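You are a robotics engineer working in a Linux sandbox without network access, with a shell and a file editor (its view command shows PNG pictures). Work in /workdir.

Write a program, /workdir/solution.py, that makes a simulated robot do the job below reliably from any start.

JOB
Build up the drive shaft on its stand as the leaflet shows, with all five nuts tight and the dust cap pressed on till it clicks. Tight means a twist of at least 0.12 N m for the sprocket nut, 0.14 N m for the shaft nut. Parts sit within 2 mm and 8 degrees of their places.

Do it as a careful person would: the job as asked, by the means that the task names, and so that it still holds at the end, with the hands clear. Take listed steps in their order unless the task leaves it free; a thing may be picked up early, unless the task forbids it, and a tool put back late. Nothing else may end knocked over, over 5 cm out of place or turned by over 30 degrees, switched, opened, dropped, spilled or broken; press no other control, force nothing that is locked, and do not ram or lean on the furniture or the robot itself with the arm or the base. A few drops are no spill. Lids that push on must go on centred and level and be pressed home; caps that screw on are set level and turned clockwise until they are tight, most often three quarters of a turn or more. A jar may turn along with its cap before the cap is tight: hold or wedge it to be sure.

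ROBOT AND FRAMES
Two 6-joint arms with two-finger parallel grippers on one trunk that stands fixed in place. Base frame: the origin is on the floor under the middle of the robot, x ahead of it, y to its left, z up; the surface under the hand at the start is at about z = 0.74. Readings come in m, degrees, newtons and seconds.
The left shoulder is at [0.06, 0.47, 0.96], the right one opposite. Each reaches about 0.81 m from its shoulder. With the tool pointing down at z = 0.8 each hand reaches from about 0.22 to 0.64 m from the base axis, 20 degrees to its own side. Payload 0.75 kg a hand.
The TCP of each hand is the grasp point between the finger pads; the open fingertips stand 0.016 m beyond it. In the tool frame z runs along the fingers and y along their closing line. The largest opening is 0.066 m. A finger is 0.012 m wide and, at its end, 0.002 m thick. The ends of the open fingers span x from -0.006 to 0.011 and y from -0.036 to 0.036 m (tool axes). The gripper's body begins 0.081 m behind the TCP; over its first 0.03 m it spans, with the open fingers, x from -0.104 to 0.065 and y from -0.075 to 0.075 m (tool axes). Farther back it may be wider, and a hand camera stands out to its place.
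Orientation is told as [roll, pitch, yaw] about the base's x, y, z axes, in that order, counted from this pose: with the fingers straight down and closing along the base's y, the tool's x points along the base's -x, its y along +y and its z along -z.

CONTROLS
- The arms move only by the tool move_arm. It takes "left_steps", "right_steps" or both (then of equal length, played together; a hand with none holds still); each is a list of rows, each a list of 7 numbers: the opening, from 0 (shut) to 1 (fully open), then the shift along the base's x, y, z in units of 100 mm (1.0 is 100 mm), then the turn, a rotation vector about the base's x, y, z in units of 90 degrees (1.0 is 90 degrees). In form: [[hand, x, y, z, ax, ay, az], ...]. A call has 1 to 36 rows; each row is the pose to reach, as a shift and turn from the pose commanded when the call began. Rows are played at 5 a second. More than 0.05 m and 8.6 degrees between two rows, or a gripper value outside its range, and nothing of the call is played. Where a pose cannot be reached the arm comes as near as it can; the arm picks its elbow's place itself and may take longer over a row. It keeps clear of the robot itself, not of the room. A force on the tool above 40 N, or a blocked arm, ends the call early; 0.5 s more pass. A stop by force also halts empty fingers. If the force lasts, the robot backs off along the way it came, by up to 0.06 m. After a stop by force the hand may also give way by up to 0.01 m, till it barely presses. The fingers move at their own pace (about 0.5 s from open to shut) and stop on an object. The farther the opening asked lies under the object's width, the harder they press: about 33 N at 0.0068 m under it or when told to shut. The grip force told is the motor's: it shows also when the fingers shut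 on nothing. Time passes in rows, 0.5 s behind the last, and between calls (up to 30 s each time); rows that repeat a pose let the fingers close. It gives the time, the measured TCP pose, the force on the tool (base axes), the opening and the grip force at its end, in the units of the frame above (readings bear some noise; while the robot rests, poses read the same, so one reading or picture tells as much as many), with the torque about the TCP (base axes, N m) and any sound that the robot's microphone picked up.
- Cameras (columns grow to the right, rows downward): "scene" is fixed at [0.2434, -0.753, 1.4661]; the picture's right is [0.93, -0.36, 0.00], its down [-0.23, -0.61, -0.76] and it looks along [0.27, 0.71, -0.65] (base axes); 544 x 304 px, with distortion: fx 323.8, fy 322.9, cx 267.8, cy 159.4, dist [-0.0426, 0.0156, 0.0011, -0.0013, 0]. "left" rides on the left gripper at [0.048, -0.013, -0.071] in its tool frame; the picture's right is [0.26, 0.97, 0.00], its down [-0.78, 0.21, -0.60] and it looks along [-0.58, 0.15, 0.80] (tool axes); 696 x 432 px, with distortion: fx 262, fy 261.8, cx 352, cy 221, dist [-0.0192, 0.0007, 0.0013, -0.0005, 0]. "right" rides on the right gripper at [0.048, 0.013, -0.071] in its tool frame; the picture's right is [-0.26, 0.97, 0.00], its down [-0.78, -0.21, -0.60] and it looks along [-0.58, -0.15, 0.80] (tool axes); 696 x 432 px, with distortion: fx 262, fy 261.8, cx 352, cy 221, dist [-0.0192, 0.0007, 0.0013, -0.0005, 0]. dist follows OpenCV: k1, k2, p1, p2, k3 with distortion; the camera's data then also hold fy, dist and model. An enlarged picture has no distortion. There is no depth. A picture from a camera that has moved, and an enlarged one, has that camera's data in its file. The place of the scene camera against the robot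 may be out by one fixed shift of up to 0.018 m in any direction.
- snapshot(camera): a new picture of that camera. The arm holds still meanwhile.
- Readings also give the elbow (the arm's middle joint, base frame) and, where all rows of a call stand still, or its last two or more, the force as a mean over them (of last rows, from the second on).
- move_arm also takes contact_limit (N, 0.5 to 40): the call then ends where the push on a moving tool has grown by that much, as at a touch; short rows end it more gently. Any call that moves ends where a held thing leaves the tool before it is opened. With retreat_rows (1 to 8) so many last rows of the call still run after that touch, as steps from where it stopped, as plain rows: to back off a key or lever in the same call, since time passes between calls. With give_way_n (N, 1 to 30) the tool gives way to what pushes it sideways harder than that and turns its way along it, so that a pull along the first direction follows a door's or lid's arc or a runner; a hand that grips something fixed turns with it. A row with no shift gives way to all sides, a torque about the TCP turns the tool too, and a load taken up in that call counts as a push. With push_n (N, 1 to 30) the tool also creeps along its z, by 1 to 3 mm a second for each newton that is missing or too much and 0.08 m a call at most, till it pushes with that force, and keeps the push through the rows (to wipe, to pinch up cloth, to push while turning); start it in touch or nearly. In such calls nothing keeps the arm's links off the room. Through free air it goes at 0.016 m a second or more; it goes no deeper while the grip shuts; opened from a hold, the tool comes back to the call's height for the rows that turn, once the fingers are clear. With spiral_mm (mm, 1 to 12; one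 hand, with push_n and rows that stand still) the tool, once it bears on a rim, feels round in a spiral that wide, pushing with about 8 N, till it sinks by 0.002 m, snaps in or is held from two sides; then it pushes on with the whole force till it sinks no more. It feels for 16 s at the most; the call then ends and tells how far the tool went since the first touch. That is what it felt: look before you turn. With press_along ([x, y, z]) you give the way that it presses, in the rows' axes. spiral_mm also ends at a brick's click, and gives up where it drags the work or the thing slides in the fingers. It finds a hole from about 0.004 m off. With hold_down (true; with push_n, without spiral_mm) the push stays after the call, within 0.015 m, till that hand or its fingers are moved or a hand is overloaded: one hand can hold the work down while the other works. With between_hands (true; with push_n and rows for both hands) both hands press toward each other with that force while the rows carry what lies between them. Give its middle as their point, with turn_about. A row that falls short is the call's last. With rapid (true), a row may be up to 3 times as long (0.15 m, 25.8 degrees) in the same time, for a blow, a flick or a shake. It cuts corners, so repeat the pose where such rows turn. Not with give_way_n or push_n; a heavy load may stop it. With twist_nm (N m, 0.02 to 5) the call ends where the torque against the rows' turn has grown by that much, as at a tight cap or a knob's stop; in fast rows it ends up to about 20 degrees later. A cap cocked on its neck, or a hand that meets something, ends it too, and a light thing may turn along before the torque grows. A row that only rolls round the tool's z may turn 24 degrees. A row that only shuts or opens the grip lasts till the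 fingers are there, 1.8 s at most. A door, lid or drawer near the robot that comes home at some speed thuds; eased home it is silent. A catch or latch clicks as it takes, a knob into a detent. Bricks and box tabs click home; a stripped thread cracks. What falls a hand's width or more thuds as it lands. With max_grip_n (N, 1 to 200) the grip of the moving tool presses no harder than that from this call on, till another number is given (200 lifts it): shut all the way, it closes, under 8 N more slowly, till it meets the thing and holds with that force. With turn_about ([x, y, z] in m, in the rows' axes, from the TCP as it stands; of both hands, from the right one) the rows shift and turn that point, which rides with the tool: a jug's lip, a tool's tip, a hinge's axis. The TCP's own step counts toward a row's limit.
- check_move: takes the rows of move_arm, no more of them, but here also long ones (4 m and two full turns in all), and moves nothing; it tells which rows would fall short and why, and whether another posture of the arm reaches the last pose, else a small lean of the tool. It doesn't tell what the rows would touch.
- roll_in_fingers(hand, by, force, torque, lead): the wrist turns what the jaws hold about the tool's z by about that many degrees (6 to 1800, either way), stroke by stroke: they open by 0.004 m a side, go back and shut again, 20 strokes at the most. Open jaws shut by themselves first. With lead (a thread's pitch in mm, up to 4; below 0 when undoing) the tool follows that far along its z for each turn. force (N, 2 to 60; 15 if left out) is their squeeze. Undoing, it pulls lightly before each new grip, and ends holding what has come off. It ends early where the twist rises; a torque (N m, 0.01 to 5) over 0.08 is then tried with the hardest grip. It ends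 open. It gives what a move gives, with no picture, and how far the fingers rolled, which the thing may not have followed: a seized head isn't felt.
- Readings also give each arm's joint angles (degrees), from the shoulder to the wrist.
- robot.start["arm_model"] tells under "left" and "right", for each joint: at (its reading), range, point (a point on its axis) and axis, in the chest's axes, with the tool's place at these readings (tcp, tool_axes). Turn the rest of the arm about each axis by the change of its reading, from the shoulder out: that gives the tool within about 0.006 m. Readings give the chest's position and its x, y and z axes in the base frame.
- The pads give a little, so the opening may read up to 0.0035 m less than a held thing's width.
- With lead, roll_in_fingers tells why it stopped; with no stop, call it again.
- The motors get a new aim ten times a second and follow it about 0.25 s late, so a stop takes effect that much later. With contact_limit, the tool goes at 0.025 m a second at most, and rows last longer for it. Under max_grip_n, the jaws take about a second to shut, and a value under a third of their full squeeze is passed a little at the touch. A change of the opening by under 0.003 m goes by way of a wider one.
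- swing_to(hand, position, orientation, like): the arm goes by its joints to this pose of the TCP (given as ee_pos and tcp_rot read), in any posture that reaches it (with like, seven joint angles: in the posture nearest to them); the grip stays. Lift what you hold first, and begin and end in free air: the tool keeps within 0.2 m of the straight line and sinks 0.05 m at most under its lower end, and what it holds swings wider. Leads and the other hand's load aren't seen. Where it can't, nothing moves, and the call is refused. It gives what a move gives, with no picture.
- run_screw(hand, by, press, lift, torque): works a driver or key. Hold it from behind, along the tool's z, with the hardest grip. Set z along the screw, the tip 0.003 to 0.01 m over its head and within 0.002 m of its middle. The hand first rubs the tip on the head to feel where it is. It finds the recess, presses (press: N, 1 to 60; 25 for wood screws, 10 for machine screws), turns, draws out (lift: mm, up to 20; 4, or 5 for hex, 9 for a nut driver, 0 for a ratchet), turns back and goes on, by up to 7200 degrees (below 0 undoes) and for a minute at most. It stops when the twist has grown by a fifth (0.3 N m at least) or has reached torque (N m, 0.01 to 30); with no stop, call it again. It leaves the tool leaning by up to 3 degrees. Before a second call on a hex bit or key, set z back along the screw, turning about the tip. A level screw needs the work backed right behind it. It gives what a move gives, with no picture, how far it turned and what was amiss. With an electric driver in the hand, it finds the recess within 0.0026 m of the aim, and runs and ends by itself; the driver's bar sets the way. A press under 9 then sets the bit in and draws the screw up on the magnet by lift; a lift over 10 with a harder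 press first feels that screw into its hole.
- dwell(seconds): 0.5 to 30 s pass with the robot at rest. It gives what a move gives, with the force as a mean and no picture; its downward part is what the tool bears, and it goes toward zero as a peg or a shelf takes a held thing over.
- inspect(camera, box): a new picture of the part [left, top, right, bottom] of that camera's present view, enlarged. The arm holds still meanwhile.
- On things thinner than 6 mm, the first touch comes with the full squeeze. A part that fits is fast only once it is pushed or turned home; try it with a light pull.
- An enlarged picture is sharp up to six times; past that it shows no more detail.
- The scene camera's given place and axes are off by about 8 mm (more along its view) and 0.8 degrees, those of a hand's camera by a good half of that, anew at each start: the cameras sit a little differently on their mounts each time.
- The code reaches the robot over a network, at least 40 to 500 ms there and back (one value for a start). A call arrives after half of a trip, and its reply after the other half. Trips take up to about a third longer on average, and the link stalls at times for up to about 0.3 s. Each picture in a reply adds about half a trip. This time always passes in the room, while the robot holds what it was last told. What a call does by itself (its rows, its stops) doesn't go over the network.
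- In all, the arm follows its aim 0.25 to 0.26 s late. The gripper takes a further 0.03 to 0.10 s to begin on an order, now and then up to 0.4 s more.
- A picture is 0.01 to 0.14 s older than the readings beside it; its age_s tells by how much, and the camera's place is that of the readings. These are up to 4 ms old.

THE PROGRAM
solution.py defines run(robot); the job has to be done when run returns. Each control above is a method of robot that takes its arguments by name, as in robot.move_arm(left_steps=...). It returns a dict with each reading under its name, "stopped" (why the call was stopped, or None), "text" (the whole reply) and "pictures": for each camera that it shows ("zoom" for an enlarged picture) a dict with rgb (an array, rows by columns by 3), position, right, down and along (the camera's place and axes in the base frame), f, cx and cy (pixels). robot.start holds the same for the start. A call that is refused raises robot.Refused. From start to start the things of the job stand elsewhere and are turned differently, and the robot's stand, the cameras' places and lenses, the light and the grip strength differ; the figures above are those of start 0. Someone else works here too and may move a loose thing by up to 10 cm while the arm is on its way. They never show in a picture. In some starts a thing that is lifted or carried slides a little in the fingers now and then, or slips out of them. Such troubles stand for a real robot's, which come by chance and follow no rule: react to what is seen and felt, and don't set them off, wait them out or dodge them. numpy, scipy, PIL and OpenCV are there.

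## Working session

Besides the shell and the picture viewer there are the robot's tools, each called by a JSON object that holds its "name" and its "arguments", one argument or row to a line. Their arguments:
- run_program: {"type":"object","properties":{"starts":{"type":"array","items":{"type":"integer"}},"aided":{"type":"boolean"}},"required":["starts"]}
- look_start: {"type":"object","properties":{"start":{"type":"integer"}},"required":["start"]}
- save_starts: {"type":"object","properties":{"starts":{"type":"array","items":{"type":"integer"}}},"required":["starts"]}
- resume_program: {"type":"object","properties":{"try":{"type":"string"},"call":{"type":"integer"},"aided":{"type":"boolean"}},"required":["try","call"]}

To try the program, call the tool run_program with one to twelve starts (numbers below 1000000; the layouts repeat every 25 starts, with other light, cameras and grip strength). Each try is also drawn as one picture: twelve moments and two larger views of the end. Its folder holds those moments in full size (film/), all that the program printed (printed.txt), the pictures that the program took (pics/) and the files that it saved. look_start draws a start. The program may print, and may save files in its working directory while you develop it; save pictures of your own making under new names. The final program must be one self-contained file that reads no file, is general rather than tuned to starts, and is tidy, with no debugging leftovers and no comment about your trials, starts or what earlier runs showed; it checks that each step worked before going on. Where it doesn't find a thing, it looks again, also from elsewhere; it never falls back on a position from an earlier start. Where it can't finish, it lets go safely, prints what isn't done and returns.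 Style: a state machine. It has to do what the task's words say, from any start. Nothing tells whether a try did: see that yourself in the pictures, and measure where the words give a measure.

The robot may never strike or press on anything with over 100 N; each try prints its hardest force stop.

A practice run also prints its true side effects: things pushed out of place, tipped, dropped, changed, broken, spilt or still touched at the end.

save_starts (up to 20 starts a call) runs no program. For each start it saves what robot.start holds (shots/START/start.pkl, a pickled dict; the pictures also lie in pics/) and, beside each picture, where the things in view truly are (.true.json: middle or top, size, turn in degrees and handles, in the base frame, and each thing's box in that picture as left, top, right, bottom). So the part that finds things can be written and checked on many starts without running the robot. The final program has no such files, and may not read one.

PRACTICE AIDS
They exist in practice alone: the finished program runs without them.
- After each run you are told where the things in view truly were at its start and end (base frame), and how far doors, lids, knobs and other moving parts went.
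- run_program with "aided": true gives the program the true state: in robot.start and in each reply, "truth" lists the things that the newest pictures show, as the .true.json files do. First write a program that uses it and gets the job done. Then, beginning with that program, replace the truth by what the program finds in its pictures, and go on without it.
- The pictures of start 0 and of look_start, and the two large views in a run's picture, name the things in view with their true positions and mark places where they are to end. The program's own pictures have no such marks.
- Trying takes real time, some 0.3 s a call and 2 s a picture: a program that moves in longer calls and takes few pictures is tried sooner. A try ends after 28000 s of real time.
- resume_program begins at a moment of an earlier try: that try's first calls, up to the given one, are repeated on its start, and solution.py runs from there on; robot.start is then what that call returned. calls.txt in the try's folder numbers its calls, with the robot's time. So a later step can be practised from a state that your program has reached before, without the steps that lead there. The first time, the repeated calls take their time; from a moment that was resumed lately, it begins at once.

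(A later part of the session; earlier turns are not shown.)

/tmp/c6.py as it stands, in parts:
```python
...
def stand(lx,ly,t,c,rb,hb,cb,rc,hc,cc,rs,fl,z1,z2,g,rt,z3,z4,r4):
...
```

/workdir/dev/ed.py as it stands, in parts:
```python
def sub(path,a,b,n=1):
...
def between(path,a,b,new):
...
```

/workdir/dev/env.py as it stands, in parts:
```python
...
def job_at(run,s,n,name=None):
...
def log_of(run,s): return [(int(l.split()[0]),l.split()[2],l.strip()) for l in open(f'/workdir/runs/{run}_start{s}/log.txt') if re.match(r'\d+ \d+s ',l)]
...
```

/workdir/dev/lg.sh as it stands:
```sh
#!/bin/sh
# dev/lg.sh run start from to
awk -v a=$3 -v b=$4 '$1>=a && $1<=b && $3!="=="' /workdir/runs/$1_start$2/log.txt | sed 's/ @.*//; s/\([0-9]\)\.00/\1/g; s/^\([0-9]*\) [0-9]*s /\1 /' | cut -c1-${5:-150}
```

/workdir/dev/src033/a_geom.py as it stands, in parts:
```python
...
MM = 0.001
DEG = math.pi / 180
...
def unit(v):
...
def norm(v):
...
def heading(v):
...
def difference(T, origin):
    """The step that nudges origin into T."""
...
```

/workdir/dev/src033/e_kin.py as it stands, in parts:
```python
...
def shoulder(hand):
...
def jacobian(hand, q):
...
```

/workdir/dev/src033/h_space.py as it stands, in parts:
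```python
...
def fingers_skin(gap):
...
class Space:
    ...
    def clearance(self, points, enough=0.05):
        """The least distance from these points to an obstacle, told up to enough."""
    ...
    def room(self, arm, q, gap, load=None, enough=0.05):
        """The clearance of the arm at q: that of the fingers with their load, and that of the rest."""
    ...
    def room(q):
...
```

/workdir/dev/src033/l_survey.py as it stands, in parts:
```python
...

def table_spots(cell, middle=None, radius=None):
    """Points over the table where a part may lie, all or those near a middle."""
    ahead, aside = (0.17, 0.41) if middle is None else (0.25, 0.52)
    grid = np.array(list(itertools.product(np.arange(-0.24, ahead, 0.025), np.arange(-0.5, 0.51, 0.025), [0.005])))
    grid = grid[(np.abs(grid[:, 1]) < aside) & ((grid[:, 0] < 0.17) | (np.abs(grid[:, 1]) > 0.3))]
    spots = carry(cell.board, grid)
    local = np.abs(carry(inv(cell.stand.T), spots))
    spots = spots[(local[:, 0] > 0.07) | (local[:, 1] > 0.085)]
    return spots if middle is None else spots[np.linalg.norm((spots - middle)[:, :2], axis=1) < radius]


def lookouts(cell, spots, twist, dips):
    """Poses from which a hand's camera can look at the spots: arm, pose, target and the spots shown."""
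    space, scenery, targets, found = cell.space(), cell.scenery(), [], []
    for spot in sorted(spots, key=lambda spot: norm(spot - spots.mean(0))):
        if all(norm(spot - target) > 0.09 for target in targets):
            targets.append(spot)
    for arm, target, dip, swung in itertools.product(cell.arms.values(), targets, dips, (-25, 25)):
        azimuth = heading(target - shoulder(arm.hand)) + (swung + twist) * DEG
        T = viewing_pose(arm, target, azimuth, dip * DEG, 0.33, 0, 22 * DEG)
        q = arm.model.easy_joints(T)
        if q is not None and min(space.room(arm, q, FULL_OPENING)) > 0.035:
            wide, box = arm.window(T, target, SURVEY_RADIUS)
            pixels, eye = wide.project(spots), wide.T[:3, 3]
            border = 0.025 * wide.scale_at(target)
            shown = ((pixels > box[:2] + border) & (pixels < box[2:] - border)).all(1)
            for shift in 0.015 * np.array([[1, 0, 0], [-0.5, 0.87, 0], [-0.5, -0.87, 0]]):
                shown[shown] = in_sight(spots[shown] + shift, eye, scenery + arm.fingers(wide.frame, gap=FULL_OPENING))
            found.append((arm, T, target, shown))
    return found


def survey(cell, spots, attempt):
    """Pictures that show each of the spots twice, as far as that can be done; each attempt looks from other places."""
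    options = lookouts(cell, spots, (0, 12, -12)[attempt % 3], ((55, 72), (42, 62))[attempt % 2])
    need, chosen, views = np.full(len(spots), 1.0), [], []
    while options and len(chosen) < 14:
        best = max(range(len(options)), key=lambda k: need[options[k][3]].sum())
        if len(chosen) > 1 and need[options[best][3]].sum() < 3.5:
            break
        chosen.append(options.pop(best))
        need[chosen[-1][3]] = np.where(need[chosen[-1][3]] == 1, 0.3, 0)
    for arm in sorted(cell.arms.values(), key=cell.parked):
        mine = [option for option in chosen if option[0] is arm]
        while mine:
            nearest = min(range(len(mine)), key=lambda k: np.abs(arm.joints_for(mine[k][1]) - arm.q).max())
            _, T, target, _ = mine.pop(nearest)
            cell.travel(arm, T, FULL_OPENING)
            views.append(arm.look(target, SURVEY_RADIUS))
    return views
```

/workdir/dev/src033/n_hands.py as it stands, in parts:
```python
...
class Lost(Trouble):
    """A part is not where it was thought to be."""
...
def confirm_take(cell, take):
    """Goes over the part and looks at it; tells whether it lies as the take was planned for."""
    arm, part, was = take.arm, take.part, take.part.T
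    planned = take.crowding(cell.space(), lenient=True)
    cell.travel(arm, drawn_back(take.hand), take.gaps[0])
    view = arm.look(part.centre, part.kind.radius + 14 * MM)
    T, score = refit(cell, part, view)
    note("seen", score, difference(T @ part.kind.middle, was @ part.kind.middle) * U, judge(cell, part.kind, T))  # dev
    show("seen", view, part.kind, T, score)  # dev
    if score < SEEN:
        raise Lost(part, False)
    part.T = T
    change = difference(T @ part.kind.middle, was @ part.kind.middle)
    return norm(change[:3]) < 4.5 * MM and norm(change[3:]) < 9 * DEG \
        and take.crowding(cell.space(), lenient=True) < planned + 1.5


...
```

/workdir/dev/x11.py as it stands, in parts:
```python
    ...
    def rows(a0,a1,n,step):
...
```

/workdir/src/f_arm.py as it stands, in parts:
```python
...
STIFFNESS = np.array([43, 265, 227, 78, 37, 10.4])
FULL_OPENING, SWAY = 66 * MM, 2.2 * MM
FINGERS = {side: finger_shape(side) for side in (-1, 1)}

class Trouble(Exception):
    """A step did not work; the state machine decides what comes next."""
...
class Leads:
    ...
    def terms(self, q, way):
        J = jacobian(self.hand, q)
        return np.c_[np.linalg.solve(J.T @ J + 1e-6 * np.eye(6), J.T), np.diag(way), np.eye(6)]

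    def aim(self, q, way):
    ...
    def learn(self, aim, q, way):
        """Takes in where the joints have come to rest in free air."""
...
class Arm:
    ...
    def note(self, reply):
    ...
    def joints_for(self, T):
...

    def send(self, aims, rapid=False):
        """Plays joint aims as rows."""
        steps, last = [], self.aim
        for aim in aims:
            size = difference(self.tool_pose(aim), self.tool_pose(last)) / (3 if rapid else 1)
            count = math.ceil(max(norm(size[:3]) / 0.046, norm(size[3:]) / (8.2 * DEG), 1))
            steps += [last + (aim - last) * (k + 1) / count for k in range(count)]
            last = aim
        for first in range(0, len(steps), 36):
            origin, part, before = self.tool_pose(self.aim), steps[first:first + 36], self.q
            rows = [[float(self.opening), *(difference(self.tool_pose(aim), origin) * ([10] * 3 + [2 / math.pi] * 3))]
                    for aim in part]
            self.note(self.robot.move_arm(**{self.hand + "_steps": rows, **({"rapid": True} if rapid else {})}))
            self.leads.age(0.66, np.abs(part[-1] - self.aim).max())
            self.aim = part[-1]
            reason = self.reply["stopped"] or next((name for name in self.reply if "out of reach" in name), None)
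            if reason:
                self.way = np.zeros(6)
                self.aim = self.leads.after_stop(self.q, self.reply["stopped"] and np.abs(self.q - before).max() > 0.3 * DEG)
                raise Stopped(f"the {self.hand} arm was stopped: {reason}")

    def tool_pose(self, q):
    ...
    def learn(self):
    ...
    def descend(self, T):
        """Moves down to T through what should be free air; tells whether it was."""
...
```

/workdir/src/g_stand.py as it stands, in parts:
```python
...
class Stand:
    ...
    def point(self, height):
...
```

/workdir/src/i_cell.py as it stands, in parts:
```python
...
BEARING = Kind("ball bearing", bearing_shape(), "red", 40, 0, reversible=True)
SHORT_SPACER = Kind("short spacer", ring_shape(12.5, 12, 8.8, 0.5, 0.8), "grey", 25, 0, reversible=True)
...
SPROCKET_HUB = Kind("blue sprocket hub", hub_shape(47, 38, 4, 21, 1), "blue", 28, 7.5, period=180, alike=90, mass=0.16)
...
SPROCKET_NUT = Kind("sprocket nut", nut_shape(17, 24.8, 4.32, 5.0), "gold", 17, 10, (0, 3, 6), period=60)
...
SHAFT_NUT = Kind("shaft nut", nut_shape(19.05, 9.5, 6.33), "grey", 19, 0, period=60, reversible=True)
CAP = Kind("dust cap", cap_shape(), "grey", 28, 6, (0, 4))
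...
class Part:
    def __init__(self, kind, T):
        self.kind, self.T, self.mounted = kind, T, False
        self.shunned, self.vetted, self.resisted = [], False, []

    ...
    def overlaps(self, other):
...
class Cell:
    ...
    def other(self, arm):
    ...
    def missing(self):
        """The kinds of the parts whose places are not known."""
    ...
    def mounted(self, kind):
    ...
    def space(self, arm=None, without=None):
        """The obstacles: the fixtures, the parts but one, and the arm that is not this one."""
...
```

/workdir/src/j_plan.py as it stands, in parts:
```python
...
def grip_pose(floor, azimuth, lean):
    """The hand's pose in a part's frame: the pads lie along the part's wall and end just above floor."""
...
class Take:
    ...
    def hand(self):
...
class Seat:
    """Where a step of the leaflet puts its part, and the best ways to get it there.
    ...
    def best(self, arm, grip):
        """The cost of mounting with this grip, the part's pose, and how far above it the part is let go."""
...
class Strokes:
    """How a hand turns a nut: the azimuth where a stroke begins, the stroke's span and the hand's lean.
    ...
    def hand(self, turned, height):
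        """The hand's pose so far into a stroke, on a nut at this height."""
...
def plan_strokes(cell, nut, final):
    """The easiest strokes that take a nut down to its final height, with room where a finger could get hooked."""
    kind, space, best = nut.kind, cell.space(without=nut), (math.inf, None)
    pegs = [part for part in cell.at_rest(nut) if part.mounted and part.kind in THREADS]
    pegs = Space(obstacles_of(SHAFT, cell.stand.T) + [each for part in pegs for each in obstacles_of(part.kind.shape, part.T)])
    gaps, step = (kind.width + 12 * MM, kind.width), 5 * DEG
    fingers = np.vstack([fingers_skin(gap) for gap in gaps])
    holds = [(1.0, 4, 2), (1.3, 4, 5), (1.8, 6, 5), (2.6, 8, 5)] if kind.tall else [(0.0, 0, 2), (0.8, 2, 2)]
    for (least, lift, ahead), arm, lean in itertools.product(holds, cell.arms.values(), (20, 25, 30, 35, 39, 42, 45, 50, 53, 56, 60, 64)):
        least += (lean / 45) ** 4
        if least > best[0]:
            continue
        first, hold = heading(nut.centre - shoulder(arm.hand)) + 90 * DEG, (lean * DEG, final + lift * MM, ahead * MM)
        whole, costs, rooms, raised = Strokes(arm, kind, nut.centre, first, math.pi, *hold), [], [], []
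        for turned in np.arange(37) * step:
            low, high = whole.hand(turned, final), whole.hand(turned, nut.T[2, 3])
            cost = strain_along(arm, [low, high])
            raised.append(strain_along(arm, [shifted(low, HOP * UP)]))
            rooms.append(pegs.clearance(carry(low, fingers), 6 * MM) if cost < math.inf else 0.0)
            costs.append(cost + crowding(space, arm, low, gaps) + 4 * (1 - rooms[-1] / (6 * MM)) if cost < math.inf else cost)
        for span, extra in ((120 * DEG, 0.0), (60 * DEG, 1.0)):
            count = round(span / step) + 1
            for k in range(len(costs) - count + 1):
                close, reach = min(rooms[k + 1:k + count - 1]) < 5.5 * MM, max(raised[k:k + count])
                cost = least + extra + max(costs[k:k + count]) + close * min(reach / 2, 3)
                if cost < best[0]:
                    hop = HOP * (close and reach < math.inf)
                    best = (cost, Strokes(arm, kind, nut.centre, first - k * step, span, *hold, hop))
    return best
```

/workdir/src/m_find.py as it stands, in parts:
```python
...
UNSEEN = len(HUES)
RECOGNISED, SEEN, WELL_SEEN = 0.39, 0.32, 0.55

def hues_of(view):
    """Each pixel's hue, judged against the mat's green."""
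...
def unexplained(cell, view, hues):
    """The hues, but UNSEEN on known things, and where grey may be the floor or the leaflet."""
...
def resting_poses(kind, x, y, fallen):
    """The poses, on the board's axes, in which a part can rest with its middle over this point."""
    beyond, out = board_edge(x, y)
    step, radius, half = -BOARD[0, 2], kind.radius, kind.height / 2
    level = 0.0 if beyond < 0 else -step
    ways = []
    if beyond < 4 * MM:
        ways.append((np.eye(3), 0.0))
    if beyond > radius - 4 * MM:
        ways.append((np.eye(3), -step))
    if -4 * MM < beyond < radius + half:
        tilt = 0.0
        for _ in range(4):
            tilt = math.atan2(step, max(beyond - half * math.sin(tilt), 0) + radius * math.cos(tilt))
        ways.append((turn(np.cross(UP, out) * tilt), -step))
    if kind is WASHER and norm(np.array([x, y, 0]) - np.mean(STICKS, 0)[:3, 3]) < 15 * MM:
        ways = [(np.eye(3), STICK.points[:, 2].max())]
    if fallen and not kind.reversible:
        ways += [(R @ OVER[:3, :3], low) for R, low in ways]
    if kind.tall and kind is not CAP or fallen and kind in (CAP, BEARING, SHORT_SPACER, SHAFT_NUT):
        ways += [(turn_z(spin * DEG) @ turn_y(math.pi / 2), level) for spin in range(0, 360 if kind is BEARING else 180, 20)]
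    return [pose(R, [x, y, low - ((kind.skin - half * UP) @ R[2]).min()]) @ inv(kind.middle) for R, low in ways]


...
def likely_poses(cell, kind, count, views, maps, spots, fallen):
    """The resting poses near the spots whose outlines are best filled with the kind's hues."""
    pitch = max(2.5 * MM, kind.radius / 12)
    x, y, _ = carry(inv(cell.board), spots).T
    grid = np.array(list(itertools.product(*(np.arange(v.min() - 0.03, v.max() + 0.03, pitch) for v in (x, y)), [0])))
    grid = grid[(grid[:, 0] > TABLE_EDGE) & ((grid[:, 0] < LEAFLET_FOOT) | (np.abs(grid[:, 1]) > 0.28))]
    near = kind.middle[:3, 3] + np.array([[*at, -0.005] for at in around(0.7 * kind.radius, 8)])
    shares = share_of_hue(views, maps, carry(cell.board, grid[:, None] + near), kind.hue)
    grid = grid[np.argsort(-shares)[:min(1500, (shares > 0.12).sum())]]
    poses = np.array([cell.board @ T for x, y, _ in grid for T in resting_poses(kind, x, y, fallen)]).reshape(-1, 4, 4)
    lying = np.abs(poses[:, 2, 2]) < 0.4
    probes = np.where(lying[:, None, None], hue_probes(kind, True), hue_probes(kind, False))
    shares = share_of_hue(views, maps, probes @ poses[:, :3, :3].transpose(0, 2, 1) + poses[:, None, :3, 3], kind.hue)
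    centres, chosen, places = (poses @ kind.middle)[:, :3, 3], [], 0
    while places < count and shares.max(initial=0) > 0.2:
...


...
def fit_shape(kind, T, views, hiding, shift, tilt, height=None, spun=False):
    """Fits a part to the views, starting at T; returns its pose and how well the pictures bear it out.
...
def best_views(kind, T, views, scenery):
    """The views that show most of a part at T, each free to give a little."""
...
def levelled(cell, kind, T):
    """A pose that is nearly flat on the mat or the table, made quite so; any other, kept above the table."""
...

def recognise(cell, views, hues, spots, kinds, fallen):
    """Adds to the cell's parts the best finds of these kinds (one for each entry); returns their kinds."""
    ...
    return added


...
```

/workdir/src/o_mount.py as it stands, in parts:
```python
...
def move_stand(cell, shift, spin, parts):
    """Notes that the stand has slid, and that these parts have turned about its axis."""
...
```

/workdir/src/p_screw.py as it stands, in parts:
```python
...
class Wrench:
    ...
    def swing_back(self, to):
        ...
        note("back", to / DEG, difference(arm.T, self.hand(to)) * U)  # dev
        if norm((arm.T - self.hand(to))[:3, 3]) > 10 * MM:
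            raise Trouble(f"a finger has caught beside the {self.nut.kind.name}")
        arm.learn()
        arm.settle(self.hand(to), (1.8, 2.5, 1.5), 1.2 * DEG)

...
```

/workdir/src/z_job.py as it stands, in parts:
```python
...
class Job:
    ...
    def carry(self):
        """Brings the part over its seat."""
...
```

```bash
cd /workdir; cat > dev/t30.py <<'E'
exec(open('/workdir/dev/env.py').read())
j=job_at('039',16,406,'plan'); cell=j.cell
seat=Seat(cell,SPROCKET_NUT,142,0); kind=SPROCKET_NUT
print(heading(cell.mounted(SPROCKET_HUB).T[:,0])/DEG)
sp=cell.space()
for arm in cell.arms.values():
  rad=heading(seat.T[:3,3]-shoulder(arm.hand)); print(arm.hand,'radial',rad/DEG)
  for lean in (45,50,55,60,65):
    for lift in (6,8):
      s=Strokes(arm,kind,seat.T[:3,3],0,math.pi,lean*DEG,seat.final+lift*MM,5*MM); row=[]
      for d in range(-40,41,10):
        T=s.hand(-(rad+d*DEG),seat.final); q=arm.model.joints_for(T)
        tips=sp.clearance(carry(T,np.vstack([fingers_skin(g) for g in (29*MM,17*MM)])),0.02)
        row.append('   -/%4.1f/  -'%(tips*1e3) if q is None else '%4.0f/%4.1f/%3.0f'%(q[2]/DEG,tips*1e3,sp.room(arm,q,29*MM)[1]*1e3))
      print(lean,lift,*row)
E
OMP_NUM_THREADS=1 python3 dev/t30.py; sed -n 1,60p src/c_parts.py | grep -n -A14 "def shaft_shape\|SHAFT *=" | head -40; grep -n -A14 "def shaft_shape" src/*.py
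```

```text
-1.2322688930029473
left radial -38.626140246785155
45 6    -/ 5.3/  -    -/ 3.9/  -    -/ 0.2/  -    -/ 0.2/  -    -/ 4.2/  -    -/ 4.9/  -    -/ 6.0/  -    -/ 8.6/  -    -/ 8.6/  -
45 8    -/ 7.3/  -    -/ 4.5/  -    -/ 2.2/  -    -/ 2.2/  -    -/ 4.7/  -    -/ 6.9/  -    -/ 7.7/  -    -/ 9.9/  -    -/10.2/  -
50 6    -/ 5.4/  -    -/ 4.5/  -   19/-1.4/ 34   32/-1.2/ 30   35/ 2.1/ 28   32/ 2.1/ 26   18/ 3.1/ 25    -/ 6.6/  -    -/ 8.7/  -
50 8    -/ 7.2/  -    -/ 4.6/  -   18/ 0.1/ 35   32/ 0.1/ 32   35/ 3.3/ 29   32/ 4.1/ 28   17/ 4.7/ 27    -/ 7.4/  -    -/ 9.5/  -
55 6    -/ 5.4/  -    -/ 3.5/  -   36/-1.2/ 28   43/-1.8/ 24   46/-0.8/ 21   43/-0.8/ 18   36/ 1.4/ 17    -/ 4.2/  -    -/ 6.8/  -
55 8    -/ 7.1/  -    -/ 4.6/  -   36/-1.2/ 29   43/-1.8/ 25   45/ 1.2/ 22   43/ 1.2/ 20   36/ 1.8/ 18    -/ 5.7/  -    -/ 7.9/  -
60 6    -/ 5.5/  -   31/ 2.6/ 28   45/-1.0/ 23   51/-2.1/ 18   53/-2.3/ 14   51/-1.7/ 11   44/-0.7/  9   30/ 3.0/  8    -/ 6.1/  -
60 8    -/ 7.2/  -   31/ 3.8/ 29   44/-1.0/ 24   51/-2.1/ 19   53/-1.7/ 15   51/-1.7/ 12   44/ 0.8/ 10   30/ 3.3/  9    -/ 6.3/  -
65 6    -/ 5.6/  -   39/ 2.8/ 23   50/-1.1/ 17   56/-2.1/ 13   58/-2.3/ 11   56/-2.0/  7   50/-1.6/  5   38/ 3.1/  4    -/ 6.2/  -
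65 8    -/ 7.3/  -   39/ 3.0/ 24   50/-1.0/ 19   56/-2.1/ 15   58/-2.3/ 11   56/-2.0/  7   50/-1.6/  5   38/ 3.1/  4    -/ 6.2/  -
right radial 39.46643656592523
45 6    -/ 8.6/  -    -/ 7.5/  -    -/ 5.6/  -    -/ 4.8/  -    -/ 3.1/  -    -/ 0.2/  -    -/ 0.2/  -    -/ 5.6/  -    -/ 5.3/  -
45 8    -/10.2/  -    -/ 8.9/  -    -/ 7.4/  -    -/ 6.8/  -    -/ 3.8/  -    -/ 2.2/  -    -/ 2.2/  -    -/ 5.6/  -    -/ 7.3/  -
50 6    -/ 8.7/  -    -/ 5.1/  -    -/ 2.7/  -   14/ 2.1/ 26   23/ 2.1/ 29   13/-1.9/ 31    -/ 0.5/  -    -/ 5.5/  -    -/ 5.3/  -
50 8    -/10.3/  -    -/ 6.2/  -    -/ 4.4/  -    -/ 4.1/  -   22/ 2.3/ 30    -/ 0.1/  -    -/ 0.5/  -    -/ 5.7/  -    -/ 7.3/  -
55 6    -/ 7.9/  -    -/ 3.1/  -   25/ 0.7/ 17   36/-0.8/ 19   38/-0.8/ 22   36/-3.2/ 25   24/ 0.8/ 30    -/ 4.7/  -    -/ 5.3/  -
55 8    -/ 8.9/  -    -/ 4.1/  -   24/ 1.5/ 19   35/ 1.2/ 20   38/ 1.2/ 23   35/-2.1/ 26   24/ 0.8/ 31    -/ 5.4/  -    -/ 7.3/  -
60 6    -/ 7.4/  -    -/ 1.0/  -   37/-0.7/  9   45/-2.5/ 12   47/-3.3/ 16   45/-3.5/ 20   37/ 1.0/ 25    -/ 4.4/  -    -/ 5.4/  -
60 8    -/ 7.5/  -    -/ 1.6/  -   37/ 0.2/ 11   44/-1.7/ 13   47/-1.7/ 17   44/-3.5/ 21   37/ 1.0/ 26    -/ 5.2/  -    -/ 7.3/  -
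65 6    -/ 7.4/  -   29/ 1.1/  4   44/-1.3/  6   51/-2.7/  9   53/-3.1/ 11   51/-3.5/ 15   44/-0.5/ 19   29/ 4.7/ 25    -/ 5.4/  -
65 8    -/ 7.4/  -   29/ 1.1/  4   44/-1.3/  6   51/-2.7/  9   53/-3.1/ 13   51/-3.5/ 16   44/ 0.9/ 20   28/ 4.8/ 25    -/ 7.4/  -
src/c_parts.py:103:def shaft_shape():
src/c_parts.py-104-    shape, bar, thread = Shape(1.5), two_flats(16.7, 13.7), Outline(5.2)
src/c_parts.py-105-    shape.wall(bar, 28, 124)
src/c_parts.py-106-    shape.wall(bar, 124, 151.4)
src/c_parts.py-107-    shape.solid(bar, 26.7, 151.7)
src/c_parts.py-108-    shape.rim(bar, 151.7)
src/c_parts.py-109-    shape.rim(bar.grown(-1.7), 154)
src/c_parts.py-110-    shape.solid(bar.grown(-1.7), 151.7, 154)
src/c_parts.py-111-    shape.wall(thread, 155, 174.4)
src/c_parts.py-112-    shape.solid(thread, 154, 175.1)
src/c_parts.py-113-    shape.rim(Outline(4.7), 175.1)
src/c_parts.py-114-    return shape
src/c_parts.py-115-
src/c_parts.py-116-
src/c_parts.py-117-def stick_shape():
```

```bash
cd /workdir; python3 - <<'E'
exec(open('/workdir/dev/ed.py').read())
sub('src/j_plan.py',"(20, 25, 30, 35, 39, 42, 45, 50, 53, 56, 60, 64)):","(20, 25, 30, 35, 39, 42, 45, 48, 51)):")
E
cat > dev/t31.py <<'E'
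exec(open('/workdir/dev/env.py').read())
j=job_at('039',16,406,'plan'); cell=j.cell
for p in list(cell.parts):
    if not p.mounted: cell.parts.remove(p)
rad=unit((shoulder('left')-cell.stand.point(0))*[1,1,0]); at=np.zeros(3)
for d in (10,20,25,30,35,40,45):
  for name,way in (('rad',rad),('x',np.array([-1.,0,0]))):
    move_stand(cell,d*MM*way-at,0,[]); at=d*MM*way
    seat=Seat(cell,SPROCKET_NUT,142,0)
    c,s=plan_strokes(cell,Part(SPROCKET_NUT,seat.T),seat.final)
    m=min((seat.best(a,grip_pose(SPROCKET_NUT.floor+l*MM,0,lean*DEG))[0],a.hand,l,lean) for a in cell.arms.values() for l in (0,3,6) for lean in (35,40,45,50))
    print(d,name,'strokes %.1f'%c,s and (s.arm.hand,round(s.lean/DEG),round(s.azimuth/DEG),round((s.lowest-seat.final)*1e3),s.hop),m)
for s in range(12,24):
    j=job_at('039',s,420); print(s,j.cell.stand.T[:2,3]*1e3,[' '.join(l.split()[3:]) for n,t,l in log_of('039',s) if t=='wrench'][:1])
E
OMP_NUM_THREADS=1 python3 dev/t31.py; cat src/g_stand.py | sed -n 1,89p; grep -n -B1 -A16 "def plate_shape" src/*.py
```

```text
10 rad strokes inf None (np.float64(1.4465126205175705), 'left', 3, 50)
10 x strokes inf None (np.float64(1.631606711620573), 'left', 3, 50)
20 rad strokes inf None (np.float64(0.6457253394922718), 'left', 3, 50)
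20 x strokes inf None (np.float64(0.9049550837471729), 'left', 3, 50)
25 rad strokes 10.7 ('left', 48, -9, 8, np.float64(0.009000000000000001)) (np.float64(0.40952309863748615), 'left', 3, 50)
25 x strokes inf None (np.float64(0.67363573410692), 'left', 3, 50)
30 rad strokes 10.0 ('left', 48, -9, 8, np.float64(0.009000000000000001)) (np.float64(0.24239217898077597), 'left', 3, 50)
30 x strokes 12.5 ('left', 48, -10, 8, 0.0) (np.float64(0.4921682371116667), 'left', 3, 50)
35 rad strokes 9.1 ('left', 45, -9, 8, np.float64(0.009000000000000001)) (np.float64(0.20001458487301552), 'left', 6, 50)
35 x strokes 10.4 ('left', 48, -10, 8, np.float64(0.009000000000000001)) (np.float64(0.3498886833332337), 'left', 3, 50)
40 rad strokes 8.4 ('left', 45, -9, 8, np.float64(0.009000000000000001)) (np.float64(0.2669561387842468), 'left', 6, 50)
40 x strokes 9.9 ('left', 48, -11, 8, np.float64(0.009000000000000001)) (np.float64(0.23939734363235143), 'left', 3, 50)
45 rad strokes 7.9 ('left', 42, -9, 8, np.float64(0.009000000000000001)) (np.float64(0.19522132847778936), 'left', 0, 45)
45 x strokes 8.9 ('left', 45, -11, 8, np.float64(0.009000000000000001)) (np.float64(0.1697357528496491), 'left', 6, 50)
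12 [549.8  56.8] ['left 35.00 60.00 6.00 5.00 11.00 9.00']
13 [498.6  14.2] ['left 30.00 60.00 6.00 5.00 12.11 0.00']
14 [497.9  14.3] []
15 [499.1 -37. ] ['right 30.00 60.00 6.00 5.00 11.41 0.00']
16 [601.4   7.9] []
17 [497.  111.7] ['left 25.00 60.00 4.00 2.00 9.68 0.00']
18 [497.8   5.7] ['left 35.00 60.00 6.00 5.00 12.04 9.00']
19 [509.3 104.1] ['left 25.00 60.00 4.00 2.00 12.16 0.00']
20 [499.6   9.2] ['left 35.00 60.00 6.00 5.00 9.94 9.00']
21 [503.6 -38.8] ['right 30.00 60.00 6.00 5.00 12.14 0.00']
22 [553.4 -38.3] ['right 39.00 60.00 8.00 5.00 9.65 9.00']
23 [500.3 117.7] ['left 25.00 120.00 4.00 5.00 10.50 9.00']


# ----------------------------------------------------------------------------
# The stand, which also serves as the gauge on which both arms are calibrated
# ----------------------------------------------------------------------------

TABLE_TOP, MAT_TOP = 0.740, 0.751
PLATE, SHAFT = plate_shape(), shaft_shape()


def plan_view(view, low, high, height, cell):
    """The picture laid flat on a level: its colours, which cells it shows, and the cells' places."""
    x, y = np.meshgrid(np.arange(low[0], high[0], cell), np.arange(low[1], high[1], cell), indexing="ij")
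    places = np.dstack([x, y, np.full(x.shape, height)])
    pixels = view.project(places)
    ahead = (places - view.T[:3, 3]) @ view.T[:3, 2] > 0.05
    return view.sample(view.rgb, pixels).astype(np.float32), view.inside(pixels) & ahead, places


def spot_plate(view, spins=(0,)):
    """The pose, with one of these turns, in which the plate best covers a blue patch on the green mat."""
    cell = 4 * MM
    colours, shown, places = plan_view(view, (0.25, -0.35), (0.8, 0.4), MAT_TOP + 16 * MM, cell)
    red, green, blue = np.moveaxis(colours, -1, 0)
    marks = (shown & (blue > 1.12 * green) & (blue > 1.45 * red)) - 0.5 * (shown & (green > 1.1 * np.maximum(red, blue)))
    offsets, best = np.dstack(np.mgrid[-35:36, -35:36]) * cell, (-math.inf, None)
    for spin in np.array(spins) * DEG:
        beyond = (np.abs(offsets @ turn_z(spin)[:2, :2]) - [0.06, 0.075]).max(2)
        inner, outer = beyond < 0, beyond < 0.03
        score = cv2.GaussianBlur(cv2.filter2D(marks, -1, 1.5 * inner / inner.sum() - outer / outer.sum()), (0, 0), 1.5)
        if score.max() > best[0]:
            best = score.max(), pose(turn_z(spin), [*places[np.unravel_index(score.argmax(), score.shape)][:2], MAT_TOP])
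    return best[1]


class Stand:
    """The stand's pose (its foot on the mat), and the hands' poses as sighted against it."""

    def __init__(self, arms):
        self.arms, self.T, self.sightings = arms, None, []

    def point(self, height):
        return self.T[:3, 3] + height * UP

    def sight(self, view, doubt, guess=None):
        """Fits the view to the stand; doubt is how far off the stand may appear. Tells whether it was seen."""
        stand, hand = self.T if guess is None else guess, view.frame.T
        centre = stand[:3, 3] + 0.03 * UP
        results = []
        for spin in (0, -1, 1) if doubt > 10 * MM else (0,):
            frame = Frame(pose(stand[:3, :3], centre), doubt, doubt / 0.25)
            frame.T = nudged(frame.T, np.array([0, 0, 0, 0, 0, spin * doubt / 0.25]))
            bodies = plate, shaft = [Body(shape, frame, pose(None, -0.03 * UP)) for shape in (PLATE, SHAFT)]
            shaft.matched = False
            fit([view], bodies, np.geomspace(max(doubt, 4 * MM), 2 * MM, 5))
            shaft.matched = True
            fit([view], bodies, np.array([6, 3, 1.5, 0.8, 0.8]) * MM)
            results.append((min(agreement([view], body, bodies, 0.4 * MM)[0] for body in (plate, shaft)), frame))
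        score, frame = max(results, key=lambda result: result[0])
        if score > 0.25:
            seen = frame.T @ pose(None, -0.03 * UP)
            self.T = pose(turn_z(heading(seen[:, 0])), [*seen[:2, 3], MAT_TOP]) if self.T is None else self.T
            lever = np.eye(6)
            lever[:3, 3:] = -skew(hand[:3, 3] - frame.T[:3, 3])
            covariance = 2 * lever @ frame.covariance @ lever.T + np.diag([0.4 * MM] * 3 + [0.1 * DEG] * 3) ** 2
            self.sightings.append((view.arm, view.q, inv(seen) @ hand, np.linalg.inv(np.linalg.cholesky(covariance))))
            self.calibrate()
        note("sight", view.arm.hand, score)  # dev
        return score > 0.25

    def calibrate(self):
        """Finds the arms' errors and the stand's place that explain all sightings best."""
        arms = list(self.arms.values())

        def unpack(x):
            models = {arm: ArmModel(arm.hand, x[18 * k:18 * k + 18] * ArmModel.SPREAD) for k, arm in enumerate(arms)}
            return models, pose(turn_z(x[-1] * 5 * DEG), [*x[-3:-1] * 0.1, MAT_TOP])

        def misses(x):
            models, stand = unpack(x)
            rows = [weight @ difference(stand @ seen, models[arm].hand_at(q))
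                    for arm, q, seen, weight in self.sightings]
            return np.concatenate([row / (1 + row @ row / 25) ** 0.25 for row in rows] + [x[:-3], 0.2 * x[-1:]])

        x = np.r_[np.concatenate([arm.model.errors / ArmModel.SPREAD for arm in arms]),
                  self.T[:2, 3] / 0.1, heading(self.T[:, 0]) / (5 * DEG)]
        models, self.T = unpack(least_squares(misses, x, max_nfev=8, ftol=1e-3).x)
        for arm in arms:
            arm.model = models[arm]
src/c_parts.py-94-
src/c_parts.py:95:def plate_shape():
src/c_parts.py-96-    shape = Shape(3.0)
src/c_parts.py-97-    shape.block(rectangle(119.8, 149.6), 3.6, 14.9)
src/c_parts.py-98-    shape.block(Outline(21.7), 14.9, 22.5)
src/c_parts.py-99-    shape.block(Outline(11.6), 22.5, 26.7)
src/c_parts.py-100-    return shape
src/c_parts.py-101-
src/c_parts.py-102-
src/c_parts.py-103-def shaft_shape():
src/c_parts.py-104-    shape, bar, thread = Shape(1.5), two_flats(16.7, 13.7), Outline(5.2)
src/c_parts.py-105-    shape.wall(bar, 28, 124)
src/c_parts.py-106-    shape.wall(bar, 124, 151.4)
src/c_parts.py-107-    shape.solid(bar, 26.7, 151.7)
src/c_parts.py-108-    shape.rim(bar, 151.7)
src/c_parts.py-109-    shape.rim(bar.grown(-1.7), 154)
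src/c_parts.py-110-    shape.solid(bar.grown(-1.7), 151.7, 154)
src/c_parts.py-111-    shape.wall(thread, 155, 174.4)
```

```bash
cd /workdir; dev/lg.sh 039 12 405 470 130; dev/lg.sh 039 22 345 385 130
```

```text
407 spin 489.90 16 27.30 0.07 [0.9 -2.0 -0.4]
408 back 0 [0.2 -1.3 4.5 -0.4 -0.3 -0.2]
410 spin 429.90 15.90 27 0.08 [1.3 -2.3 -0.3]
411 back 0 [-0.7 1.7 0.3 0.2 0.1 -0.3]
412 spin 369.90 16.10 27.80 0.07 [0.5 -2.5 -0.5]
413 back 0 [-1.1 -0.9 -0.5 0.1 0.3 -0.2]
414 spin 309.90 16.40 26.50 0.06 [0.5 -3.0 -1.1]
415 back 0 [1.5 -1.0 -1.1 -0.3 0.0 0.3]
416 spin 249.90 16 27.30 0.09 [1.2 -1.7 -1.0]
417 back 0 [-1.4 0.2 0.5 0.1 -0.0 0.1]
418 spin 189.90 16 27.10 0.10 [0.9 -2.1 -0.0]
419 back 0 [1.1 -0.7 2.4 -0.1 -0.1 -0.1]
421 spin 129.90 15.90 26.80 -0.07 [0.9 -1.7 -2.3]
422 back 0 [-1.4 0.2 -3.5 0.0 0.2 -0.2]
429 spin 69.90 16.30 27.30 0.07 [-0.2 1.2 -2.0]
431 stack 0.51 [0.5 0.2 -0.2] 2.15
431 stack 0.61 [0.0 -0.1 -0.0] -0.41
431 mounted 0.62 [-0.1 -0.2 -0.1 1.0 0.6 -1.1] 145.22 
431 round [] 5.65 2.63 2.57
432 back -0.64 [-0.7 0.4 13.7 -0.7 -0.6 0.0]
432 TROUBLE Trouble a finger has caught beside the sprocket nut
434 stack 0.60 [-1.0 0.3 0.2] 0.28
434 stack 0.34 [-0.0 -0.3 0.3] -0.21
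434 mounted 0.56 [0.4 0.1 -0.0 -0.6 -0.2 -0.7] 145.19 
434 wrench left 35 60 6 5 11 9
437 stack 0.57 [0.4 -0.1 0.1] 0.11
437 stack 0.57 [0.0 -0.1 0.1] -0.01
437 mounted 0.61 [-0.2 -0.2 -0.0 -0.2 -0.1 0.4] 145.14 
439 back -0.66 [-2.2 -1.5 11.1 -0.4 -0.4 -0.2]
439 TROUBLE Trouble a finger has caught beside the sprocket nut
441 stack 0.59 [-0.2 -0.1 -0.3] -0.07
441 stack 0.50 [0.0 -0.3 0.2] -0.23
441 mounted 0.57 [-0.1 0.6 0.2 0.1 0.0 -0.4] 145.37 
441 wrench left 35 60 6 5 11 9
444 stack 0.57 [-0.0 0.3 0.3] 0.33
444 stack 0.57 [0.1 -0.1 0.1] -0.07
444 mounted 0.60 [0.1 -0.6 -0.4 -0.1 0.0 0.3] 145.01 
446 back -0.52 [-3.3 -2.7 11.1 -0.6 -0.7 -0.3]
446 TROUBLE Trouble a finger has caught beside the sprocket nut
448 stack 0.59 [-0.1 0.2 -0.5] -0.08
448 stack 0.51 [-0.0 -0.4 0.3] -0.14
448 mounted 0.58 [-0.1 0.6 0.2 0.1 -0.2 -0.3] 145.23 
448 wrench left 35 60 6 5 11 9
451 stack 0.57 [0.3 0.6 0.0] 0.27
451 stack 0.57 [0.1 -0.1 0.0] -0.05
451 mounted 0.61 [-0.0 -0.6 -0.0 -0.2 0.1 0.2] 145.23 
453 back -0.42 [-1.5 -3.0 1.3 -0.2 0.1 -0.4]
456 spin 714.47 16.10 27.20 0.09 [0.2 -1.1 1.5]
457 back 0 [-1.6 0.2 2.7 0.0 -0.3 -0.2]
461 spin 654.05 16.20 26.70 0.09 [0.4 -1.9 3.4]
462 back 0 [-2.0 -1.0 -2.3 -0.1 0.1 -0.2]
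468 spin 594.05 16.30 27 0.08 [-0.1 -1.2 1.6]
469 back 0 [-0.6 -0.9 -1.7 0.0 0.4 0.0]
348 stack 0.52 [-0.7 -0.5 -0.8] 3.40
348 stack 0.53 [0.3 0.6 0.3] 0.29
348 mounted 0.58 [1.8 -0.1 -1.1 -0.5 0.3 14.5] 148.37 
348 wrench right 39 60 8 5 9.65 9
351 stack 0.49 [-0.1 -0.1 -0.5] -0.35
351 stack 0.46 [0.1 0.3 0.8] -0.27
351 mounted 0.55 [-0.8 1.0 0.1 0.8 -0.4 1.3] 148.46 
353 back 50.62 [-2.9 2.5 0.6 -0.1 0.2 0.3]
357 spin 1098 16.10 21.80 0.09 [0.3 -0.8 1.9]
358 back 0 [1.1 -2.2 6.6 0.5 -0.3 -0.3]
365 spin 1088.62 16.10 13.30 0.05 [-0.1 -1.0 0.7]
366 back 0 [0.4 -0.7 14.4 0.5 -0.8 -0.1]
366 TROUBLE Trouble a finger has caught beside the sprocket nut
368 stack 0.42 [0.2 0.1 -0.6] -0.43
368 stack 0.44 [0.4 0.3 0.7] -0.01
368 mounted 0.49 [-0.5 0.4 -0.0 0.3 -0.3 0.9] 148.19 
368 wrench right 42 60 8 5 9.65 9
371 stack 0.48 [-0.7 -0.8 -0.8] -0.01
371 stack 0.48 [-0.0 0.3 0.7] -0.35
371 mounted 0.53 [0.7 -0.0 0.1 -0.3 0.4 -0.0] 148.27 
373 back -0.04 [0.4 -1.9 1.5 -0.0 0.1 -0.2]
375 spin 1098 16.60 17.30 0.06 [-0.1 -0.3 1.2]
376 back 0 [0.7 -0.7 -1.7 -0.0 0.1 -0.1]
379 spin 1037.96 16.20 16.60 0.10 [0.8 -0.6 1.0]
380 back 0 [0.2 0.4 1.0 0.2 -0.2 -0.1]
381 spin 977.96 16.10 16.80 0.06 [0.6 -1.1 0.0]
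382 back 0 [0.1 0.4 0.6 -0.0 -0.1 -0.1]
383 spin 917.96 16.20 16.80 0.08 [1.4 -0.5 0.3]
384 back 0 [0.2 -0.6 4.3 -0.0 -0.1 -0.0]
```

```bash
cd /workdir; python3 - <<'E'
exec(open('/workdir/dev/ed.py').read())
# leads near the stretched elbow, row sizes
sub('src/f_arm.py','''        J = jacobian(self.hand, q)
        return np.c_[np.linalg.solve(J.T @ J + 1e-6 * np.eye(6), J.T), np.diag(way), np.eye(6)]
''','''        u, gains, v = np.linalg.svd(jacobian(self.hand, q))
        return np.c_[v.T * (gains / np.maximum(gains, LEAST_GAIN) ** 2) @ u.T, np.diag(way), np.eye(6)]
''')
sub('src/f_arm.py','FULL_OPENING, SWAY = 66 * MM, 2.2 * MM\n','FULL_OPENING, SWAY, LEAST_GAIN = 66 * MM, 2.2 * MM, 0.03\n')
between('src/f_arm.py','    def send(self, aims','        for first in range(0, len(steps), 36):','''    def paced(self, start, end, rapid):
        """The fewest even steps from one aim to another that are short enough to be rows."""
        for count in itertools.count(1):
            steps = np.linspace(start, end, count + 1)
            sizes = np.array([difference(self.tool_pose(b), self.tool_pose(a)) for a, b in zip(steps, steps[1:])])
            if (np.linalg.norm(sizes.reshape(-1, 2, 3), axis=2) / [0.046, 8.2 * DEG]).max() <= (3 if rapid else 1):
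                return steps[1:]

    def send(self, aims, rapid=False):
        """Plays joint aims as rows."""
        steps = [step for start, end in zip([self.aim, *aims], aims) for step in self.paced(start, end, rapid)]
''')
# lookouts
sub('src/l_survey.py','if q is not None and min(space.room(arm, q, FULL_OPENING)) > 0.035:','if q is not None and q[2] > 40 * DEG and min(space.room(arm, q, FULL_OPENING)) > 0.035:')
between('src/l_survey.py','def table_spots','    grid = grid[(np.abs','''def table_spots(cell, wide, middle=None):
    """Points over the table where a part may lie: on and about the mat or farther out, all or those near a middle."""
    ahead, aside = (0.25, 0.56) if wide else (0.17, 0.41)
    grid = np.array(list(itertools.product(np.arange(-0.24, ahead, 0.025), np.arange(-0.55, 0.56, 0.025), [0.005])))
''')
sub('src/l_survey.py','axis=1) < radius]','axis=1) < 0.14]')
sub('src/l_survey.py','len(chosen) < 14:','len(chosen) < 14 + 4 * (attempt > 0):')
sub('src/m_find.py','np.arange(v.min() - 0.03, v.max() + 0.03, pitch)','np.arange(v.min() - 0.06, v.max() + 0.06, pitch)')
between('src/m_find.py','def recognise',None,'''def recognise(cell, views, hues, spots, kinds, fallen, earlier):
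    """Adds to the cell's parts the best of its own and the earlier finds, one for each of the kinds; returns theirs."""
    maps, scenery = [unexplained(cell, *each) for each in zip(views, hues)], cell.scenery()
    found, added = list(earlier), []
    for kind in dict.fromkeys(kinds):
        for T in likely_poses(cell, kind, kinds.count(kind) + 2, views, maps, spots, fallen):
            seen = best_views(kind, T, views, scenery)
            if seen:
                T, score = fit_shape(kind, T, seen, scenery, 2 * MM + kind.radius / 15, 5 * DEG, 1.5 * MM, abs(T[2, 2]) > 0.4)
                part = Part(kind, levelled(cell, kind, T))
                doubts = [other for other in cell.doubted if other.kind is kind and norm(other.centre - part.centre) < 6 * MM]
                part.score, part.shunned = score - 0.06 * len(doubts), [hand for other in doubts for hand in other.shunned]
                found += [part] * bool(part.score > (SEEN if fallen else RECOGNISED))
    for part in sorted(found, key=lambda part: -part.score):
        if added.count(part.kind) < kinds.count(part.kind) and not any(part.overlaps(other) for other in cell.parts):
            cell.parts.append(part)
            added.append(part.kind)
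            note("found", part.kind.name, part.score, part.centre * 1e3, math.acos(part.T[2, 2]) / DEG)  # dev
    return added


def find_parts(cell, views, spots, fallen):
    """Searches the views for the parts whose places are not known for sure, large ones first."""
    hues, unsure = [hues_of(view) for view in views], [part for part in cell.parts if part.score < SURE]
    cell.parts = [part for part in cell.parts if part not in unsure]
    for least, most in ((30 * MM, 1.0), (18 * MM, 30 * MM), (0.0, 18 * MM)):
        while True:
            kinds = [kind for kind in cell.missing() if least < kind.radius <= most]
            if not kinds or not recognise(cell, views, hues, spots, kinds, fallen, unsure):
                break
''')
sub('src/m_find.py','RECOGNISED, SEEN, WELL_SEEN = 0.39, 0.32, 0.55','SEEN, RECOGNISED, SURE, WELL_SEEN = 0.32, 0.39, 0.5, 0.55')
sub('src/m_find.py','''    if kind.tall and kind is not CAP or fallen and kind in (CAP, BEARING, SHORT_SPACER, SHAFT_NUT):''','''    if kind.tall and kind is not CAP or (fallen or beyond > 0) and kind in (CAP, BEARING, SHORT_SPACER, SHAFT_NUT):''')
sub('src/i_cell.py','self.kind, self.T, self.mounted = kind, T, False\n','self.kind, self.T, self.mounted, self.score = kind, T, False, 1.0\n')
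sub('src/n_hands.py','''        raise Lost(part, False)
    part.T = T
''','''        raise Lost(part, False)
    part.T, part.score = T, 1.0
''')
sub('src/p_screw.py','''        if norm((arm.T - self.hand(to))[:3, 3]) > 10 * MM:
            raise Trouble(f"a finger has caught beside the {self.nut.kind.name}")
        arm.learn()
''','''        miss = (arm.T - self.hand(to))[:3, 3]
        if norm(np.minimum(miss, [1, 1, 0])) > 10 * MM or miss[2] > 8 * MM and not arm.descend(self.hand(to)):
            raise Trouble(f"a finger has caught beside the {self.nut.kind.name}")
        if miss[2] <= 8 * MM:
            arm.learn()
''')
E
dev/lg.sh 039 23 112 160 150;  grep TROUBLE runs/039_start23/log.txt
```

```text
112 lower 0 -52.36 20 18.03 43.62 [-0.2 0.2] [0.2 -0.2 2.9]
113 lower 0 -70.38 20 18.55 25.07 [1.0 0.3] [1.3 -1.2 2.3]
114 lower 0 -88.93 20 17.36 7.71 [-0.2 0.4] [1.2 -0.9 2.1]
115 lower 0 -106.29 10.21 6.65 1.06 [-0.2 0.4] [0.3 1.4 3.3]
118 mounted 0.68 [-0.2 0.4 -0.1 -0.0 0.0 0.0] 39.86 
118 plan blue sprocket hub 9.25 left 60 [637.0 15.2 761.1] [381.2 16.6 751.0]
120 seen 0.43 [-0.4 0.6 0.1 -0.1 0.2 0.0] 
121 descend 13.92 [-8.0 6.5 3.7]
122 descend 11.53 [-7.8 7.9 6.0]
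122 down [3.2 -3.1 32.7 -0.6 -0.8 0.1] [-7.8 7.9 6.0]
122 TROUBLE Trouble the fingers do not get down beside the blue sprocket hub
123 plan blue sprocket hub 9.57 left 57.50 [636.6 15.8 761.2] [381.2 16.6 751.0]
125 seen 0.42 [0.1 0.1 -0.0 -0.0 -0.1 -0.0] 
126 descend 5.71 [-1.1 0.3 2.6]
127 descend -5.60 [-3.5 2.2 3.0]
127 over [-2.7 2.0 -5.6 0.6 0.4 -0.1]
129 down [1.7 1.1 5.9 -0.2 -0.6 -0.4] [-10.7 5.6 6.2]
129 TROUBLE Trouble the fingers do not get down beside the blue sprocket hub
130 plan blue sprocket hub 10.61 left 57.50 [636.7 15.9 761.1] [381.2 16.6 751.0]
132 seen 0.13 [-1.5 -1.1 1.0 -0.8 -4.5 -0.2] 
132 TROUBLE Lost the blue sprocket hub is not where it was
138 found blue sprocket hub 0.60 [624.6 17.6 762.0] 0
138 plan blue sprocket hub 5.94 left 45 [624.6 17.6 762.0] [381.2 16.6 751.0]
141 seen 0.48 [0.3 -0.1 0.0 0.0 0.0 -0.3] 
142 over [0.3 0.5 0.1 -0.1 0.1 0.2]
143 down [0.1 -0.3 1.5 0.0 0.1 -0.1] [-9.0 8.7 3.3]
146 settled [0.1 0.5 -0.3 0.2 0.0 -0.1]
147 closed 27.20 25.30 [-0.1 0.2 -0.5 0.1 0.0 -0.1]
149 hold 0.45 [-0.2 0.2 0.5 0.2 0.3 0.0] 27.20 
150 STOPPED stopped in row 6 (left hand): the force on the tool passed its limit at 40 N (the readings are from after the stop); the commanded pose is
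150 TROUBLE Stopped the left arm was stopped: stopped in row 6 (left hand): the force on the tool passed its limit at 40 N (the readings are from afte
151 carry 0.22
152 STOPPED stopped in row 4 (left hand): the force on the tool passed its limit at 40 N (the readings are from after the stop); the commanded pose is
152 TROUBLE Stopped the left arm was stopped: stopped in row 4 (left hand): the force on the tool passed its limit at 40 N (the readings are from afte
153 carry 0.22
154 STOPPED stopped in row 3 (left hand): the force on the tool passed its limit at 40 N (the readings are from after the stop); the commanded pose is
154 TROUBLE Stopped the left arm was stopped: stopped in row 3 (left hand): the force on the tool passed its limit at 40 N (the readings are from afte
155 carry 0.22
157 hold 0.44 [0.2 0.0 0.1 -0.1 0.2 -0.1] 27.20 
159 set [0.3 0.1 0.7 -0.0 -0.2 0.1] [-3.8 7.9 0.4]
122 272s TROUBLE Trouble the fingers do not get down beside the blue sprocket hub @ pick:2691 take_up:2171 close_on:2159
129 290s TROUBLE Trouble the fingers do not get down beside the blue sprocket hub @ pick:2691 take_up:2171 close_on:2159
132 302s TROUBLE Lost the blue sprocket hub is not where it was @ approach:2683 confirm_take:2143
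150 351s TROUBLE Stopped the left arm was stopped: stopped in row 6 (left hand): the force on the tool passed its limit at 40 N (the readings are from after the stop); the commanded pose is now the measured one @ stage:2697 put_down:2215 travel:1413 follow:899 send:877
152 355s TROUBLE Stopped the left arm was stopped: stopped in row 4 (left hand): the force on the tool passed its limit at 40 N (the readings are from after the stop); the commanded pose is now the measured one @ stage:2697 put_down:2215 travel:1413 follow:899 send:877
154 359s TROUBLE Stopped the left arm was stopped: stopped in row 3 (left hand): the force on the tool passed its limit at 40 N (the readings are from after the stop); the commanded pose is now the measured one @ stage:2697 put_down:2215 travel:1413 follow:899 send:877
215 505s TROUBLE Lost the clamp plate is not where it was @ approach:2683 confirm_take:2143
364 812s TROUBLE Trouble the chain sprocket has slipped from the fingers @ pick:2691 take_up:2173 measure_hold:2180
```

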